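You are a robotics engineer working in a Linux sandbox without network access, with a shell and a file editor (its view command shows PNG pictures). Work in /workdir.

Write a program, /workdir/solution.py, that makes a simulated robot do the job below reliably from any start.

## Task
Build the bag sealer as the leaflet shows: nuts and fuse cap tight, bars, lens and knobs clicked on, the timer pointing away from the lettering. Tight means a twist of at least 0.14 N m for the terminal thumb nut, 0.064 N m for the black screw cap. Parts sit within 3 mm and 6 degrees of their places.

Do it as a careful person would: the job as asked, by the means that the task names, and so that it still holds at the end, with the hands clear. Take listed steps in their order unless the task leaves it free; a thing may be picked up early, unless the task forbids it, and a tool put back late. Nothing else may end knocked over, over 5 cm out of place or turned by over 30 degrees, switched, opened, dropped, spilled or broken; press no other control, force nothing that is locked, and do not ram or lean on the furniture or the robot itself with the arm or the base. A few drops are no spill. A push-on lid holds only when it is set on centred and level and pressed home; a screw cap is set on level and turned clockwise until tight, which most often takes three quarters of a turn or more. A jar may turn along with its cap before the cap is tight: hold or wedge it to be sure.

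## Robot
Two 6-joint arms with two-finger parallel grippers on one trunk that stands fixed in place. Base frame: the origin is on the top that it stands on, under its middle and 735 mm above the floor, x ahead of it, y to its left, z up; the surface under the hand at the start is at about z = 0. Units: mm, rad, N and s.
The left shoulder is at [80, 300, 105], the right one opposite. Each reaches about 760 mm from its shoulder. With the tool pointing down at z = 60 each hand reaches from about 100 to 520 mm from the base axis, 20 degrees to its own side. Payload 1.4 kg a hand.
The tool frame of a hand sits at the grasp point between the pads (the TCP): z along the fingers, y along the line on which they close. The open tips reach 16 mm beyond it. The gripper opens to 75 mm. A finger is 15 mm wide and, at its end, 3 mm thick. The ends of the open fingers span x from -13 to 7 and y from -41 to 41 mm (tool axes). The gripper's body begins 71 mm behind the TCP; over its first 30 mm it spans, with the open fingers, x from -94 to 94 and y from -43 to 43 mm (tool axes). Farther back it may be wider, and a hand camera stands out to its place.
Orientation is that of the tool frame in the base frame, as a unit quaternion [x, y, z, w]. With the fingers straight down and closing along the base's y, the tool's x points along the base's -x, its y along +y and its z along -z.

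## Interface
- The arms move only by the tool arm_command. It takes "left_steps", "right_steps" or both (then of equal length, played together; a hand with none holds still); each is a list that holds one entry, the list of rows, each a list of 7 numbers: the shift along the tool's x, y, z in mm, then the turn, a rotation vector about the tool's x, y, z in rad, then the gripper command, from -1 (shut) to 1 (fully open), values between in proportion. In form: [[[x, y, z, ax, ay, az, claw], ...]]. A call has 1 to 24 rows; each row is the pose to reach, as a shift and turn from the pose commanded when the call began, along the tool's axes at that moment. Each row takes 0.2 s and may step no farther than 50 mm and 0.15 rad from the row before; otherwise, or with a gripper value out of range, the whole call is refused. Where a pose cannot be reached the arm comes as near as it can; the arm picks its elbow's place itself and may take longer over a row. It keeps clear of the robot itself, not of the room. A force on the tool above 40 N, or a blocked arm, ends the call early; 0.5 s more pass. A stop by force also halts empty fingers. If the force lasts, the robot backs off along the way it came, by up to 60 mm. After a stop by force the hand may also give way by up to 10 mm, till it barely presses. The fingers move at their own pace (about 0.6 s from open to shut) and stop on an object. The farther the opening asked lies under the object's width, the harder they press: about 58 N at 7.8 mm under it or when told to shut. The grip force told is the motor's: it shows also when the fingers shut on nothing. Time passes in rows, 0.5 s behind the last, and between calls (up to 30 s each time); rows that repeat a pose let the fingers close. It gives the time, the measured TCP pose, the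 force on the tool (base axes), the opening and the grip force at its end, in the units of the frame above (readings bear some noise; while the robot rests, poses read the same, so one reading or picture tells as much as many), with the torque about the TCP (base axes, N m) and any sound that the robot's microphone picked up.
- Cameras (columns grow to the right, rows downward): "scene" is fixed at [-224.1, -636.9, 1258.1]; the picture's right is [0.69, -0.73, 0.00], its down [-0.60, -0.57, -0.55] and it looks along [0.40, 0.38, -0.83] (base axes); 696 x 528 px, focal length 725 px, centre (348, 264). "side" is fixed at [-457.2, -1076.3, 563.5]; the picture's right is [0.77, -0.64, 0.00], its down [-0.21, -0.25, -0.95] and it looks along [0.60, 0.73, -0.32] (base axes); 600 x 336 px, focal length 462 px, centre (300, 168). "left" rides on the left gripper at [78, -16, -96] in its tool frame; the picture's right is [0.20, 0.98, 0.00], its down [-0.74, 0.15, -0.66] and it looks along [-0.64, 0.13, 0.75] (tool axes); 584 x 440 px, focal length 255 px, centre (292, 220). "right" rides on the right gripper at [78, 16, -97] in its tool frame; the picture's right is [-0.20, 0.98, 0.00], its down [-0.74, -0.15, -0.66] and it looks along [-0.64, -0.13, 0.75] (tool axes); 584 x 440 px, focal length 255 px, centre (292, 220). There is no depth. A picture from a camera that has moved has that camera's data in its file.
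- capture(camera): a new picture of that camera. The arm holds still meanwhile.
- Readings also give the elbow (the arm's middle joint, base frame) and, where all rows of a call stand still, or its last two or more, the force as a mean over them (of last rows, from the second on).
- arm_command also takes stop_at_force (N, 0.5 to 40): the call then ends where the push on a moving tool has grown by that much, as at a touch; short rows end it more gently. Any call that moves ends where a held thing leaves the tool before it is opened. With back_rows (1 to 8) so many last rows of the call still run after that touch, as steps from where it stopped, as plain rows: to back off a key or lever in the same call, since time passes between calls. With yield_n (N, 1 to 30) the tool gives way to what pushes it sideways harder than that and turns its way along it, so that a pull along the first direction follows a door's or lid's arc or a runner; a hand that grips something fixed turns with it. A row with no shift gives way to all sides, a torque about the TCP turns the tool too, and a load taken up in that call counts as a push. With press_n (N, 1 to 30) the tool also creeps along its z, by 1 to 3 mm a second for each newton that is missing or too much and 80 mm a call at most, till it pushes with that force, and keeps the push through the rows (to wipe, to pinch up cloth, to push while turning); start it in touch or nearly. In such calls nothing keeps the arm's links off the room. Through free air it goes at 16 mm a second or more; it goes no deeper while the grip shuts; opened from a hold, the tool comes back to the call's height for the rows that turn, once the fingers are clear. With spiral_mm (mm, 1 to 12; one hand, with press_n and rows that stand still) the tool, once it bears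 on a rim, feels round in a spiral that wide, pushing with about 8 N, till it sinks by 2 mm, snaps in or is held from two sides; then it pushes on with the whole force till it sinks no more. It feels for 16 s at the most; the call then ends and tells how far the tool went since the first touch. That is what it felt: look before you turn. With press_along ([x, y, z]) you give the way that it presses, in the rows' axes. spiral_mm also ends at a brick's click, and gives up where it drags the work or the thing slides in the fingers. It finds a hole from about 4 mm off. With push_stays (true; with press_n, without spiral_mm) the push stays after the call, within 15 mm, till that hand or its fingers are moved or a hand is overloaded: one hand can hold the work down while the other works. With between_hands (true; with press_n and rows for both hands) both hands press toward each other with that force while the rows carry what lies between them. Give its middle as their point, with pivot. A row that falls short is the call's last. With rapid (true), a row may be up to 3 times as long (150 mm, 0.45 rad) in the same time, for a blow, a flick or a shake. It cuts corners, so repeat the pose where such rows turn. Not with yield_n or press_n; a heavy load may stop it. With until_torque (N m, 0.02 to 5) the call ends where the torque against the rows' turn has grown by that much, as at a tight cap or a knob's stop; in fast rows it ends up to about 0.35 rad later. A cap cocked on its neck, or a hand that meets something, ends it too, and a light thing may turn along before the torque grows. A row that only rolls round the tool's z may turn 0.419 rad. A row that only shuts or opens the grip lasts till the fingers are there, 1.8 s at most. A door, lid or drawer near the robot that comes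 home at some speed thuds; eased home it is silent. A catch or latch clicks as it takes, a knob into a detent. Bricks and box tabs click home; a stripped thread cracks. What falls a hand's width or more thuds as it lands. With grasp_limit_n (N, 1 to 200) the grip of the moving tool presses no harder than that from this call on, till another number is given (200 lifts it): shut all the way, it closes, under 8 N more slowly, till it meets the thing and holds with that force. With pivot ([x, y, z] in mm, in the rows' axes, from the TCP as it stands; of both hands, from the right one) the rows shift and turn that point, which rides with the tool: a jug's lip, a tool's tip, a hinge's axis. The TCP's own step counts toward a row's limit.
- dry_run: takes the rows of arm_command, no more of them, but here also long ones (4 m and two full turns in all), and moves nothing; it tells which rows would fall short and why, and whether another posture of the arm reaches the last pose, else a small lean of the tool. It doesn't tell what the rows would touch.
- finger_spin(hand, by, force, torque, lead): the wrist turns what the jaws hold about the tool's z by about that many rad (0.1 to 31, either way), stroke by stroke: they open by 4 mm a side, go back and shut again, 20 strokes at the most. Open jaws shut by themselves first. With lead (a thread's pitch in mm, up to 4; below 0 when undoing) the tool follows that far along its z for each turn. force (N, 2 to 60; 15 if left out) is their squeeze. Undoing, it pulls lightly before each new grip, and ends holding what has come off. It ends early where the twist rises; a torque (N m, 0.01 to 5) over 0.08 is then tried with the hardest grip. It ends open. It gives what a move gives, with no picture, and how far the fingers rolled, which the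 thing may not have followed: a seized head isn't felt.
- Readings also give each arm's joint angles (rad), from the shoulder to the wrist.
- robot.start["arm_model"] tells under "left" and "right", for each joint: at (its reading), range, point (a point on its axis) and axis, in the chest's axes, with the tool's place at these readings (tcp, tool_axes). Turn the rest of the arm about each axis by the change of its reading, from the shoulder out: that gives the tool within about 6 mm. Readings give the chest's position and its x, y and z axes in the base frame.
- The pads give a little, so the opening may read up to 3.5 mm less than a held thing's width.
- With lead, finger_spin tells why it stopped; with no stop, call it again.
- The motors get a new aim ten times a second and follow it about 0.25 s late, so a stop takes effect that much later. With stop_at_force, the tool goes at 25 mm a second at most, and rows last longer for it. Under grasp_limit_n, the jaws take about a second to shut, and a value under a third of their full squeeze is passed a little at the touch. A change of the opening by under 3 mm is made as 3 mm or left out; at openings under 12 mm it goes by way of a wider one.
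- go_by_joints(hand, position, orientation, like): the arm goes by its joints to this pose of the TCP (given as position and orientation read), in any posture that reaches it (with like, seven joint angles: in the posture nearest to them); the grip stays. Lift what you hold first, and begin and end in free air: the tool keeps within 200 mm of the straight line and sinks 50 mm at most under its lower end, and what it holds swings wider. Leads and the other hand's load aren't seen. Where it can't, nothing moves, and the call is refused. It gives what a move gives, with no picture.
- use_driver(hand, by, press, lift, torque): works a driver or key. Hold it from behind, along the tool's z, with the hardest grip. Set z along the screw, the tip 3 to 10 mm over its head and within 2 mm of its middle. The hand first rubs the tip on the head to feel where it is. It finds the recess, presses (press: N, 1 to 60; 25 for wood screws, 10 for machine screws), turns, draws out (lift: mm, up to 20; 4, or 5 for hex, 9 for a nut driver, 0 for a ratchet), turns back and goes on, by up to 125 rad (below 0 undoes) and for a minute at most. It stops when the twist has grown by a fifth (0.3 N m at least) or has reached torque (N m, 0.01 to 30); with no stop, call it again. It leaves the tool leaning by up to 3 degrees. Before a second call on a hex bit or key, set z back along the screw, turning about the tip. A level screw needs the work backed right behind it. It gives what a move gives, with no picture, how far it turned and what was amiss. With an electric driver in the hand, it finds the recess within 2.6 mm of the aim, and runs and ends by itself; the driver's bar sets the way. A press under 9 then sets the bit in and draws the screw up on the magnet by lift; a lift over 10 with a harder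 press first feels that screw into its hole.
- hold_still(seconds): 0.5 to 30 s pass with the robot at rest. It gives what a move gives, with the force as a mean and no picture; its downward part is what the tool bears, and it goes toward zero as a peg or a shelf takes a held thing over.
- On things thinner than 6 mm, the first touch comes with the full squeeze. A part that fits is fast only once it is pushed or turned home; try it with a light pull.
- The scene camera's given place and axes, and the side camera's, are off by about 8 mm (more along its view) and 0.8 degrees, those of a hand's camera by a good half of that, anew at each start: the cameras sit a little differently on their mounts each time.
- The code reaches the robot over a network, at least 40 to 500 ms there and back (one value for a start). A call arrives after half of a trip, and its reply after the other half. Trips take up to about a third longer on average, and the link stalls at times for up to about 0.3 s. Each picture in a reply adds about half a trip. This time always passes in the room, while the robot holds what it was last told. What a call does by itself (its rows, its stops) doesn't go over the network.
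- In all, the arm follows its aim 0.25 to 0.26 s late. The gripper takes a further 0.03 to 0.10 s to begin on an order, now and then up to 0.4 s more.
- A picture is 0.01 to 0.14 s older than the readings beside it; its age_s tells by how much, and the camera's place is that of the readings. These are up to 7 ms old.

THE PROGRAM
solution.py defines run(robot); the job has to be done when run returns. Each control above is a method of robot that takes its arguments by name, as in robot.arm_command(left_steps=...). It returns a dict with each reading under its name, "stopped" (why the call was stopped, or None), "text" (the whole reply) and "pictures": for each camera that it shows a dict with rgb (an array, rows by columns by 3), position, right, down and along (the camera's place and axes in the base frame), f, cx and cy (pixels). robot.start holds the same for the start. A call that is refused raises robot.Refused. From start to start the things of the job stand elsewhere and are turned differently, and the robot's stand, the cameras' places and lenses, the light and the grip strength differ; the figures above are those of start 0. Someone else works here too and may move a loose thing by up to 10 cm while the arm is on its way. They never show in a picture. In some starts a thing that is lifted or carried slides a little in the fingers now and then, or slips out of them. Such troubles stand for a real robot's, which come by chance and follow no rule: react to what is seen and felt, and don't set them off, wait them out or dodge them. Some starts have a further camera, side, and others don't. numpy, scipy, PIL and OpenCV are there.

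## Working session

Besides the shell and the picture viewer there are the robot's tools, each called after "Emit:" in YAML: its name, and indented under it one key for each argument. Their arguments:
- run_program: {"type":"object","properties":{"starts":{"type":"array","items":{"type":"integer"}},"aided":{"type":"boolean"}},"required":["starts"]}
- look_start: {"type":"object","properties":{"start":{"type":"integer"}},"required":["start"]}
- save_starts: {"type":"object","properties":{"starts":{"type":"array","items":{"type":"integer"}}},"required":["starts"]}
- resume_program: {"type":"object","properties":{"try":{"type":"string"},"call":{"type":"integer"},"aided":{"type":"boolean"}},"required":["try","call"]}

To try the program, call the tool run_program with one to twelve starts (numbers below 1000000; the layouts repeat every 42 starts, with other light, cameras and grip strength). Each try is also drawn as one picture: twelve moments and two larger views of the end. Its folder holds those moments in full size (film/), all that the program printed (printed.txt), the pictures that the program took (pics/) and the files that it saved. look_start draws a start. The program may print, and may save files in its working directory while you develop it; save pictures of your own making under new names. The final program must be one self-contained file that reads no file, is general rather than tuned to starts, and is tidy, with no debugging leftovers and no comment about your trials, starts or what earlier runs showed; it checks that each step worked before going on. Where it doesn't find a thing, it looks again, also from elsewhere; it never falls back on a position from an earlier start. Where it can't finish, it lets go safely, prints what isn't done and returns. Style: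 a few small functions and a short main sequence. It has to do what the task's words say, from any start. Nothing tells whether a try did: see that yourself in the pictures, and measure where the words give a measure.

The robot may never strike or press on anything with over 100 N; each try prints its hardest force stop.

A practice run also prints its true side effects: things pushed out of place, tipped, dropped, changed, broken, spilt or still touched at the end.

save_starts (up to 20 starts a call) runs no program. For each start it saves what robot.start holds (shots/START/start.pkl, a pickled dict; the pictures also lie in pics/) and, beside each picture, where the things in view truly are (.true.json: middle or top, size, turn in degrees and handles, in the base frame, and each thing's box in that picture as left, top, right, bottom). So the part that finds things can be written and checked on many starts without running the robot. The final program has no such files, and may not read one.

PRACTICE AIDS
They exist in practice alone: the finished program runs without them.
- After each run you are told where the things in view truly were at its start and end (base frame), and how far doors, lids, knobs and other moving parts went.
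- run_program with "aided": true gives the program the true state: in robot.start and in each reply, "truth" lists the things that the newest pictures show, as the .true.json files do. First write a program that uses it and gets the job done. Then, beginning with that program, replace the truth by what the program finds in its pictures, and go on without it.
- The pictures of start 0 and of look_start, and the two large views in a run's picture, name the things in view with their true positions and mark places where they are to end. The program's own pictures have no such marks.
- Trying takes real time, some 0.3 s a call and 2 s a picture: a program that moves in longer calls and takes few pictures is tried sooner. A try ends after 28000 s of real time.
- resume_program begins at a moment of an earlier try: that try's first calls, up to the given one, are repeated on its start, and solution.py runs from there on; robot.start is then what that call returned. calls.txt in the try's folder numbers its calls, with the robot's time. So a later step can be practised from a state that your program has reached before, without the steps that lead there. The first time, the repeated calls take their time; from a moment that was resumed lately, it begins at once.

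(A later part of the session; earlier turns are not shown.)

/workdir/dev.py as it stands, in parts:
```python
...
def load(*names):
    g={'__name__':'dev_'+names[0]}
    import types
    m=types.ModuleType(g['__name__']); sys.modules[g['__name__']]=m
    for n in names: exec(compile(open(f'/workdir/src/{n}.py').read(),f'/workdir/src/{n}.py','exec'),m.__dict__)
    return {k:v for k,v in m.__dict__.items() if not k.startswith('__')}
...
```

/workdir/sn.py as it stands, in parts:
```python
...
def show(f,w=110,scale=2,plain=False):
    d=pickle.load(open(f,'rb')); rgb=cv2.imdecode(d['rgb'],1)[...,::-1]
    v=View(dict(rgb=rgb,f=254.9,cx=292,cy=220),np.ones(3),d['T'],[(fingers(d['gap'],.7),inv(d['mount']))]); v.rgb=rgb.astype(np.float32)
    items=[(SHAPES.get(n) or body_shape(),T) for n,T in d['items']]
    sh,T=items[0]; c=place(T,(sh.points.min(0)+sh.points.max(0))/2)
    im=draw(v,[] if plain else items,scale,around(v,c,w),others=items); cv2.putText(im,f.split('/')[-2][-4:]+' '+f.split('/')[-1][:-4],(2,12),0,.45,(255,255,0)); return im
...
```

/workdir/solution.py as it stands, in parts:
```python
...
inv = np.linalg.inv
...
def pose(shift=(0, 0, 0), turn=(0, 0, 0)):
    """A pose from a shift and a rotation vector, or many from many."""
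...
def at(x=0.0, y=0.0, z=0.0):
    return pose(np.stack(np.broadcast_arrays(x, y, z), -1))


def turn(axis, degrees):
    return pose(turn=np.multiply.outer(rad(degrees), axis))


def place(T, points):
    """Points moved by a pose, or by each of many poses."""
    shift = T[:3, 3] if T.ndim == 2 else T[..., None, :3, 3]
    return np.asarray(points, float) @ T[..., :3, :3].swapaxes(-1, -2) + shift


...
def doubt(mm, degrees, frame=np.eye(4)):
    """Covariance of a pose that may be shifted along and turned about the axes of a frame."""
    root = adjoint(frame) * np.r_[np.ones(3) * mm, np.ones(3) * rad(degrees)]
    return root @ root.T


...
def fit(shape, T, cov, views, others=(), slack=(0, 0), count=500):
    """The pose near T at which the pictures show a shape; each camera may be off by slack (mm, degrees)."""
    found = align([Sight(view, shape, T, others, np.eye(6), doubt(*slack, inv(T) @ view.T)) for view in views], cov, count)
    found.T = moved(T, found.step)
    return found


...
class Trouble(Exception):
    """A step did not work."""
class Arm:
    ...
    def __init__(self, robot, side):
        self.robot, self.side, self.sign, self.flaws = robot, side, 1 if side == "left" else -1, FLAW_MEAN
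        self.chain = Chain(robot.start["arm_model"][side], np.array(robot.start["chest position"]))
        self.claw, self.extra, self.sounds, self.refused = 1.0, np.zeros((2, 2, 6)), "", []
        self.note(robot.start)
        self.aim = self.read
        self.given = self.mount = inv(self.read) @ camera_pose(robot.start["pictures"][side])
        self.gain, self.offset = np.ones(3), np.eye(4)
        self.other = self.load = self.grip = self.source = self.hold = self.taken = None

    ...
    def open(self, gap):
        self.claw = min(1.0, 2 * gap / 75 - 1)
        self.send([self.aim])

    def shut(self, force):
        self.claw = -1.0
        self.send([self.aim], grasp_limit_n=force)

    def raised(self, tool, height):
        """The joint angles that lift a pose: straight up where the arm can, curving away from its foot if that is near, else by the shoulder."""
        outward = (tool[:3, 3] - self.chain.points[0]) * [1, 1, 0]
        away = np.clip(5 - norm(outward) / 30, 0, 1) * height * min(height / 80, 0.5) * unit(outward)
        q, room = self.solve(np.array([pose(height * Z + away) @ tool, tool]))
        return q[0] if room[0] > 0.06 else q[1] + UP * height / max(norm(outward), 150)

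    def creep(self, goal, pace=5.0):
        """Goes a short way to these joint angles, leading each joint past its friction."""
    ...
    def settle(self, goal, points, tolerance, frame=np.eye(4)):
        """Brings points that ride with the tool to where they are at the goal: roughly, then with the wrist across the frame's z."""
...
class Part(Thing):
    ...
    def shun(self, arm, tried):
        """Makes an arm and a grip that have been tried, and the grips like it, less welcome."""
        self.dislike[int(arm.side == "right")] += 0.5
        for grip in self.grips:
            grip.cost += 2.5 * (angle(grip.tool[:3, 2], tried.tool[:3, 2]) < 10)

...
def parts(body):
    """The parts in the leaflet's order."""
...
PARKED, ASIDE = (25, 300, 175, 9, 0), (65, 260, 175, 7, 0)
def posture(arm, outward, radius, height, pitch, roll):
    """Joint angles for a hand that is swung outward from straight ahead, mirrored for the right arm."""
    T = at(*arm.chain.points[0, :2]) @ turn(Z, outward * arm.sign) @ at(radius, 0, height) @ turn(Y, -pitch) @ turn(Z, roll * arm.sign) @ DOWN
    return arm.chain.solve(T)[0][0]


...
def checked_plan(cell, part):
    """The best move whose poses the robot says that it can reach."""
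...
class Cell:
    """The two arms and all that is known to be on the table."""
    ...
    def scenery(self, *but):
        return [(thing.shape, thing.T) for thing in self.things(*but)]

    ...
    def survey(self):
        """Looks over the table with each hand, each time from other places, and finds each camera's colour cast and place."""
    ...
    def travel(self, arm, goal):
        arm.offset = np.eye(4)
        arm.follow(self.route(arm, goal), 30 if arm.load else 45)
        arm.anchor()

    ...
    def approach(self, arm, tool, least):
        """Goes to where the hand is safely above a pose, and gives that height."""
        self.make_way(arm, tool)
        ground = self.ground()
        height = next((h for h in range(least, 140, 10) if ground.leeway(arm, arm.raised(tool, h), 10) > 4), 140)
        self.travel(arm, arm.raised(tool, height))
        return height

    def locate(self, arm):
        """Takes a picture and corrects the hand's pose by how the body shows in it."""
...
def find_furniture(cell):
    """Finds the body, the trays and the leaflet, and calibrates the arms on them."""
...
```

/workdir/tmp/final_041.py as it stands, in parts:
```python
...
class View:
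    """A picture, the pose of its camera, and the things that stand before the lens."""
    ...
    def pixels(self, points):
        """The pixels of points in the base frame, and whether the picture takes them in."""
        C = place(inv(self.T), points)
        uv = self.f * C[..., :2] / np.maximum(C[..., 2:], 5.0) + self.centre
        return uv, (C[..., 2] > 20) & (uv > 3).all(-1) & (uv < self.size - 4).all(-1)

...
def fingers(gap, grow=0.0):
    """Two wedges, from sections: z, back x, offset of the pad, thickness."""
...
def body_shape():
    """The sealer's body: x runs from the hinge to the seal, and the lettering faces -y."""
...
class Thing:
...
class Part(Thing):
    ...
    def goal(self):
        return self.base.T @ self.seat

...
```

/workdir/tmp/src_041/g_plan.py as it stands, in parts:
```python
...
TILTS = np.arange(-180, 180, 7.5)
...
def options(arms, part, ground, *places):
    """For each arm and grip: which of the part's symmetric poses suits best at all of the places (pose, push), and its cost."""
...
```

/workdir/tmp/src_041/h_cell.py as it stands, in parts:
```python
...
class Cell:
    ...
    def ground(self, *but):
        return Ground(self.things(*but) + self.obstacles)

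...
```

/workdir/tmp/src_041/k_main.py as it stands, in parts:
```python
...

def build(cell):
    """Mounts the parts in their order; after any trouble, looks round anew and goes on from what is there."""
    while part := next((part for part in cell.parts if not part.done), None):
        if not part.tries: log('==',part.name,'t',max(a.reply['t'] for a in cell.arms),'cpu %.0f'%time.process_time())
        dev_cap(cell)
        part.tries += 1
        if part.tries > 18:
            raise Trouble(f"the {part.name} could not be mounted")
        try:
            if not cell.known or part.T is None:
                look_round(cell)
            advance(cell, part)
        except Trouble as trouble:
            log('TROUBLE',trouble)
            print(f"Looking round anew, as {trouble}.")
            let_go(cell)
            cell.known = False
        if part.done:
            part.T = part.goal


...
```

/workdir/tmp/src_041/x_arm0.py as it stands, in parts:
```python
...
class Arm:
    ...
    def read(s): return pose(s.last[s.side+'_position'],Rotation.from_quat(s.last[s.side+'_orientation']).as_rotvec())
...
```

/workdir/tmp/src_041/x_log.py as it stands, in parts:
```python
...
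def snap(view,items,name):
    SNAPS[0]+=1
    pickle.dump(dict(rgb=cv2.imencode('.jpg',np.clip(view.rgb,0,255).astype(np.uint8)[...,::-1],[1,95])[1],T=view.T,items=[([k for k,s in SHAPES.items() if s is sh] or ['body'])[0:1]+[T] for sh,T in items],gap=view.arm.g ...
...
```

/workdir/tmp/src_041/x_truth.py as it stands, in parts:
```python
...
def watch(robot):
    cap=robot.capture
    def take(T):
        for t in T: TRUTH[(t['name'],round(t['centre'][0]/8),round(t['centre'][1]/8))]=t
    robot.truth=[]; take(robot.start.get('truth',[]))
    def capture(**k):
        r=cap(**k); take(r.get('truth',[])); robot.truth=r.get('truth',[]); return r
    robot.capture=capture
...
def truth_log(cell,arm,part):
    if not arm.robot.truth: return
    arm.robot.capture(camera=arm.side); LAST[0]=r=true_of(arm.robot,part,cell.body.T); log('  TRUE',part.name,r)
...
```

```bash
cd /workdir; cat >> src/j_move.py <<'E'


# ---------------------------------------------------------------- the lever's play

def askew(cell, arm, knob):
    """How far the knob is seen to stand sideways of its place."""
    view = cell.locate(arm)
    found = fit(knob.shape, knob.goal, doubt((1, 3, 0.7), 0.5, pose(knob.middle)), [view], cell.scenery(knob))
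    log('  askew %.2f'%found.support, place(inv(knob.goal) @ found.T, knob.middle) - knob.middle, 'tool', place(inv(knob.goal) @ arm.tool, place(inv(arm.grip.tool), arm.grip.contact)) - arm.grip.contact)
    snap(view,[(knob.shape,found.T),(cell.body.shape,cell.body.T)],'k')
    truth_log(cell,arm,knob)
    return abs(place(inv(knob.goal) @ found.T, knob.middle)[1])


def straighten(cell, knob):
    """Swings the lever to the middle of the play in its hinge, by shutting the fingers on its knob from both sides."""
    cell.lever.T = cell.lever.goal
    knob.T, knob.symmetries = knob.goal, knob.symmetries[abs(knob.symmetries[:, 1, 1]) > 0.85]
    arm, grip, T, *_ = checked_plan(cell, knob)
    tool, arm.grip = T @ grip.tool, grip
    arm.open(grip.width + 18)
    top = cell.approach(arm, tool, 30)
    cell.locate(arm)
    for height in (*range(top, 10, -20), 0):
        arm.creep(arm.raised(tool, height))
    for _ in range(5):
        if straight := askew(cell, arm, knob) < 1:
            break
        arm.settle(tool, place(inv(grip.tool), [grip.contact]), 0.4)
        arm.shut(15)
        arm.open(grip.width + 18)
    arm.creep(arm.raised(arm.tool, 30))
    if not straight:
        raise Trouble("the lever does not stay in the middle")
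E
python3 - <<'E'
import re
p='src/k_main.py'; s=open(p).read()
s=s.replace('''        build(cell)
        print("The sealer is built.")
    except Trouble as trouble:
        print(f"Stopped, as {trouble}. Not done:", ", ".join(part.name for part in cell.parts if not part.done))
''','''        build(cell)
        straighten(cell, cell.parts[-1])
        print("The sealer is built.")
    except Trouble as trouble:
        left = [part.name for part in cell.parts if not part.done] or ["straightening the lever"]
        print(f"Stopped, as {trouble}. Not done:", ", ".join(left))
''')
open(p,'w').write(s)
import pickle, numpy as np
d=pickle.load(open('shots/233/start.pkl','rb'))
def plain(o):
    if isinstance(o,dict): return {k:plain(v) for k,v in o.items()}
    if isinstance(o,(list,tuple,np.ndarray)): return [plain(v) for v in o]
    if isinstance(o,np.generic): return o.item()
    return o
open('src/e14.py','w').write('''
MODEL, CHEST = %r, %r
def run(robot):
    s = dict(robot.start); log(list(s))
    s.setdefault('arm_model', MODEL); s.setdefault('chest position', CHEST)
    s['pictures'] = {k: robot.capture(camera=k)['pictures'][k] for k in ('left', 'right')}
    robot.start = s
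    watch(robot)
    cell = Cell(robot)
    cell.survey()
    for p in cell.parts: p.done = True
    cell.body.T = at(294, 84) @ turn(Z, -88)
    find_furniture(cell)
    for p in cell.parts: p.T = p.goal
    knob = cell.parts[-1]
    for push in (0, 4, -5, 3):
        try:
            if push:
                seat = knob.seat; knob.seat = at(0, push) @ seat; log('== PUSH', push)
                try: straighten(cell, knob)
                except Trouble as t: log('TROUBLE', t)
                knob.seat = seat
            log('== STRAIGHTEN')
            straighten(cell, knob)
        except Trouble as t:
            log('TROUBLE', t)
        arm = cell.arms[1]
        robot.truth = robot.capture(camera='scene').get('truth', [])
        log('END', [(t['name'], t['centre'], t['yaw']) for t in robot.truth if t['name'] in ('black push knob', 'sealer arm', 'sealer body', 'red hinge pin')])
        knob.shun(arm, arm.grip) if arm.grip else None
    for arm in cell.arms:
        cell.travel(arm, posture(arm, *PARKED))
''' % (plain(d['arm_model']), plain(d['chest position'])))
E
./mk.sh e14; grep -c straighten solution.py
```

```text
5
```

Emit:
resume_program:
  try: "runs/041_start233"
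  call: 1016
  aided: true

```text
start 233: the program ran to its end; ended at 2124 s after 219 calls; force stops 0; side effects: none; picture: runs/043_start233/film.png
truly, at the start (base frame, mm): sealer body middle [294.0, 84.0, 53.0], turned -88.0 degrees; white insulator bar middle [359.0, 429.0, 14.0], turned -87.0 degrees; heating strip middle [413.0, 432.0, 17.0], turned -87.0 degrees; brown non-stick cover middle [465.0, 435.0, 16.0], turned -87.0 degrees; return spring middle [202.0, 337.0, 21.0], turned -138.0 degrees; sealer arm middle [411.0, 71.0, 31.0], turned -93.0 degrees; red hinge pin middle [320.0, -218.0, 15.0], turned 144.0 degrees; terminal thumb nut middle [270.0, 457.0, 13.0], turned -77.0 degrees; terminal thumb nut middle [306.0, 427.0, 13.0], turned -87.0 degrees; clamp bar middle [392.0, -207.0, 21.0], turned -97.0 degrees; clamp bar middle [439.0, -213.0, 21.0], turned -97.0 degrees; black push knob middle [414.0, -305.0, 23.0], turned -97.0 degrees; black screw cap middle [269.0, -216.0, 21.0], turned -97.0 degrees; orange lamp lens middle [246.0, -175.0, 14.0], turned -128.0 degrees; white timer knob middle [258.0, -312.0, 15.0], turned -67.0 degrees; sealer fittings tray middle [348.0, -236.0, 9.0], turned -97.0 degrees
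truly, at the end (base frame, mm): sealer body middle [295.0, 84.0, 53.0], turned -88.0 degrees; white insulator bar middle [309.0, 17.0, 70.0], turned 92.0 degrees; heating strip middle [308.0, 16.0, 80.0], turned 92.0 degrees; brown non-stick cover middle [308.0, 17.0, 72.0], turned 92.0 degrees; return spring middle [306.0, 132.0, 83.0], turned 150.0 degrees; sealer arm middle [303.0, 112.0, 118.0], turned -90.0 degrees; red hinge pin middle [294.0, 235.0, 92.0], turned -89.0 degrees; terminal thumb nut middle [312.0, -65.0, 89.0], turned -60.0 degrees; terminal thumb nut middle [307.0, 99.0, 89.0], turned 157.0 degrees; clamp bar middle [328.0, 17.0, 79.0], turned -88.0 degrees; clamp bar middle [290.0, 16.0, 79.0], turned -88.0 degrees; black push knob middle [303.0, -19.0, 161.0], turned 20.0 degrees; black screw cap middle [257.0, 123.0, 83.0], turned 8.0 degrees; orange lamp lens middle [255.0, 71.0, 70.0], turned -178.0 degrees; white timer knob middle [259.0, 181.0, 73.0], turned -87.0 degrees; sealer parts tray middle [381.0, 431.0, 9.0], turned -87.0 degrees
```

```bash
cd /workdir; ls runs/043_start233 | head -40; grep -v "settled\|dry\|>>" runs/043_start233/log.txt | cut -c1-220 | head -150
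```

```text
calls.txt
creep.txt
film
film.png
log.txt
nudge.txt
pics
printed.txt
s001_k.pkl
s002_k.pkl
s003_k.pkl
s004_k.pkl
s005_k.pkl
s006_k.pkl
s007_k.pkl
s008_k.pkl
solution.py
['stopped', 'text', 't', 'left_position', 'left_orientation', 'left_wrist_force', 'left_wrist_torque', 'left_finger_gap', 'left_grasp_force', 'left_joint angles', 'left_elbow', 'right_position', 'right_orientation', 'rig
body 0.42 [288.  90.] -90
calibrated 0.3620245597059773
tray 0.87 [382. 422.] -87
tray 0.90 [ 338. -246.] -99
calibrated 0.678568190551402
leaflet 0.72 [504.  16.] [509.4  15.5]
== STRAIGHTEN
plan knob right take 1.0 on 1.2 direct 2.2 spots 0 contact [ 0  0 26] tilt -30.0 inset 7
    locate 0.63 [-0.3  0.   0.7 -0.1 -0.  -0.3]
    locate 0.65 [ 1.1  1.1 -0.7  0.7 -0.4 -0.2]
  askew 0.09 [-1.2 -3.3  1. ] tool [ 5.1 -3.2 14.4]
  TRUE knob (array([  0.1, -13.6,  -1.4]), 9, np.float64(109.0))
    UNSETTLED 2.3 [-13.9] extra [[0, 0, -4, 25, 1, 0], [0, 25, 25, -4, 0, 0], [0, 0, 0, 0, 5, -4], [0, 0, 0, 0, 0, 0]]
    locate 0.60 [-0.5  0.5  0.1  0.   0.2  0.1]
  askew 0.08 [ 0.5  0.4 -1. ] tool [ 3.5 11.8 18.4]
  TRUE knob (array([ -0.9, -13.6,  -1.4]), 9, np.float64(107.0))
END [('sealer body', [295.0, 84.0, 53.0], -88.0), ('sealer arm', [302.0, 111.0, 118.0], -90.0), ('red hinge pin', [295.0, 235.0, 92.0], -89.0), ('black push knob', [301.0, -19.0, 162.0], 19.0)]
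== PUSH 4
plan knob left take 1.4 on 2.0 direct 3.5 spots 0 contact [ 0  0 26] tilt -15.0 inset 7
    locate 0.56 0.57 [ 0.   1.2 -0.3 -0.2  0.  -0.1]
    locate 0.65 [ 0.6  0.3  0.5 -0.2 -0.3 -0.5]
  askew 0.17 [0.4 1.  0.5] tool [ 1.7 -0.6 13.5]
  TRUE knob (array([  0.2, -14.6,  -1.4]), 9, np.float64(107.0))
== STRAIGHTEN
plan knob left take 1.4 on 2.1 direct 3.5 spots 0 contact [ 0  0 26] tilt -15.0 inset 7
    locate 0.56 0.58 [ 0.6  0.8  0.2 -0.5  0.  -0.5]
    locate 0.67 [-0.5 -0.4  0.5  0.1 -0.4 -0.2]
  askew 0.18 [-2.6  0.4 -0.6] tool [ 0.4 -0.5 -0.6]
  TRUE knob (array([-0.7, -9.6, -0.4]), 9, np.float64(108.0))
END [('sealer body', [295.0, 84.0, 53.0], -88.0), ('sealer arm', [302.0, 111.0, 118.0], -90.0), ('red hinge pin', [294.0, 235.0, 92.0], -89.0), ('black push knob', [301.0, -19.0, 161.0], 20.0)]
== PUSH -5
plan knob left take 1.4 on 2.1 direct 3.5 spots 0 contact [ 0  0 26] tilt -15.0 inset 7
    locate 0.65 [ 1.2  0.1  0.7 -0.5 -0.2 -1. ]
    locate 0.67 [-0.2  0.4  1.6  0.1 -0.6  0. ]
  askew 0.14 [-1.5  0.2 -0.5] tool [-1.1  0.1 -2.5]
  TRUE knob (array([-0.7, -4.6, -1.4]), 9, np.float64(108.0))
== STRAIGHTEN
plan knob left take 1.6 on 2.4 direct 4.0 spots 0 contact [ 0  0 26] tilt -15.0 inset 7
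    locate 0.67 [ 0.   0.9 -0.1 -0.3  0.1 -0.2]
    locate 0.67 [ 0.2 -0.4  2.3 -0.4 -0.7 -1.1]
  askew 0.13 [-1.   0.4 -0.6] tool [ 0.4 -1.8 -3.8]
  TRUE knob (array([-0.7, -9.6, -1.4]), 9, np.float64(108.0))
END [('sealer body', [295.0, 84.0, 53.0], -88.0), ('sealer arm', [302.0, 111.0, 118.0], -90.0), ('red hinge pin', [294.0, 235.0, 92.0], -89.0), ('black push knob', [301.0, -19.0, 161.0], 20.0)]
== PUSH 3
plan knob left take 1.6 on 2.4 direct 4.0 spots 0 contact [ 0  0 26] tilt -15.0 inset 7
    locate 0.64 [ 1.1  0.   0.9 -0.5 -0.1 -0.8]
    locate 0.72 [ 0.6  0.4  0.  -0.3 -0.3 -0.4]
  askew 0.18 [-1.  -0.6  0.3] tool [ 1.2 -0.2 10.7]
  TRUE knob (array([-0.6, -9.6, -0.4]), 9, np.float64(108.0))
== STRAIGHTEN
plan knob left take 1.5 on 2.3 direct 3.8 spots 0 contact [ 0  0 26] tilt -15.0 inset 7
    locate 0.66 [ 0.5  0.9  0.1 -0.2  0.1 -0.3]
    locate 0.66 [-0.5  0.3 -0.3  0.1 -0.2 -0.2]
  askew 0.16 [-2.5 -0.4 -0.5] tool [-0.5 -0.3 -0.3]
  TRUE knob (array([-0.7, -7.6, -1.4]), 9, np.float64(108.0))
END [('sealer body', [295.0, 84.0, 53.0], -88.0), ('sealer arm', [303.0, 112.0, 118.0], -90.0), ('red hinge pin', [294.0, 235.0, 92.0], -89.0), ('black push knob', [303.0, -19.0, 161.0], 20.0)]
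```

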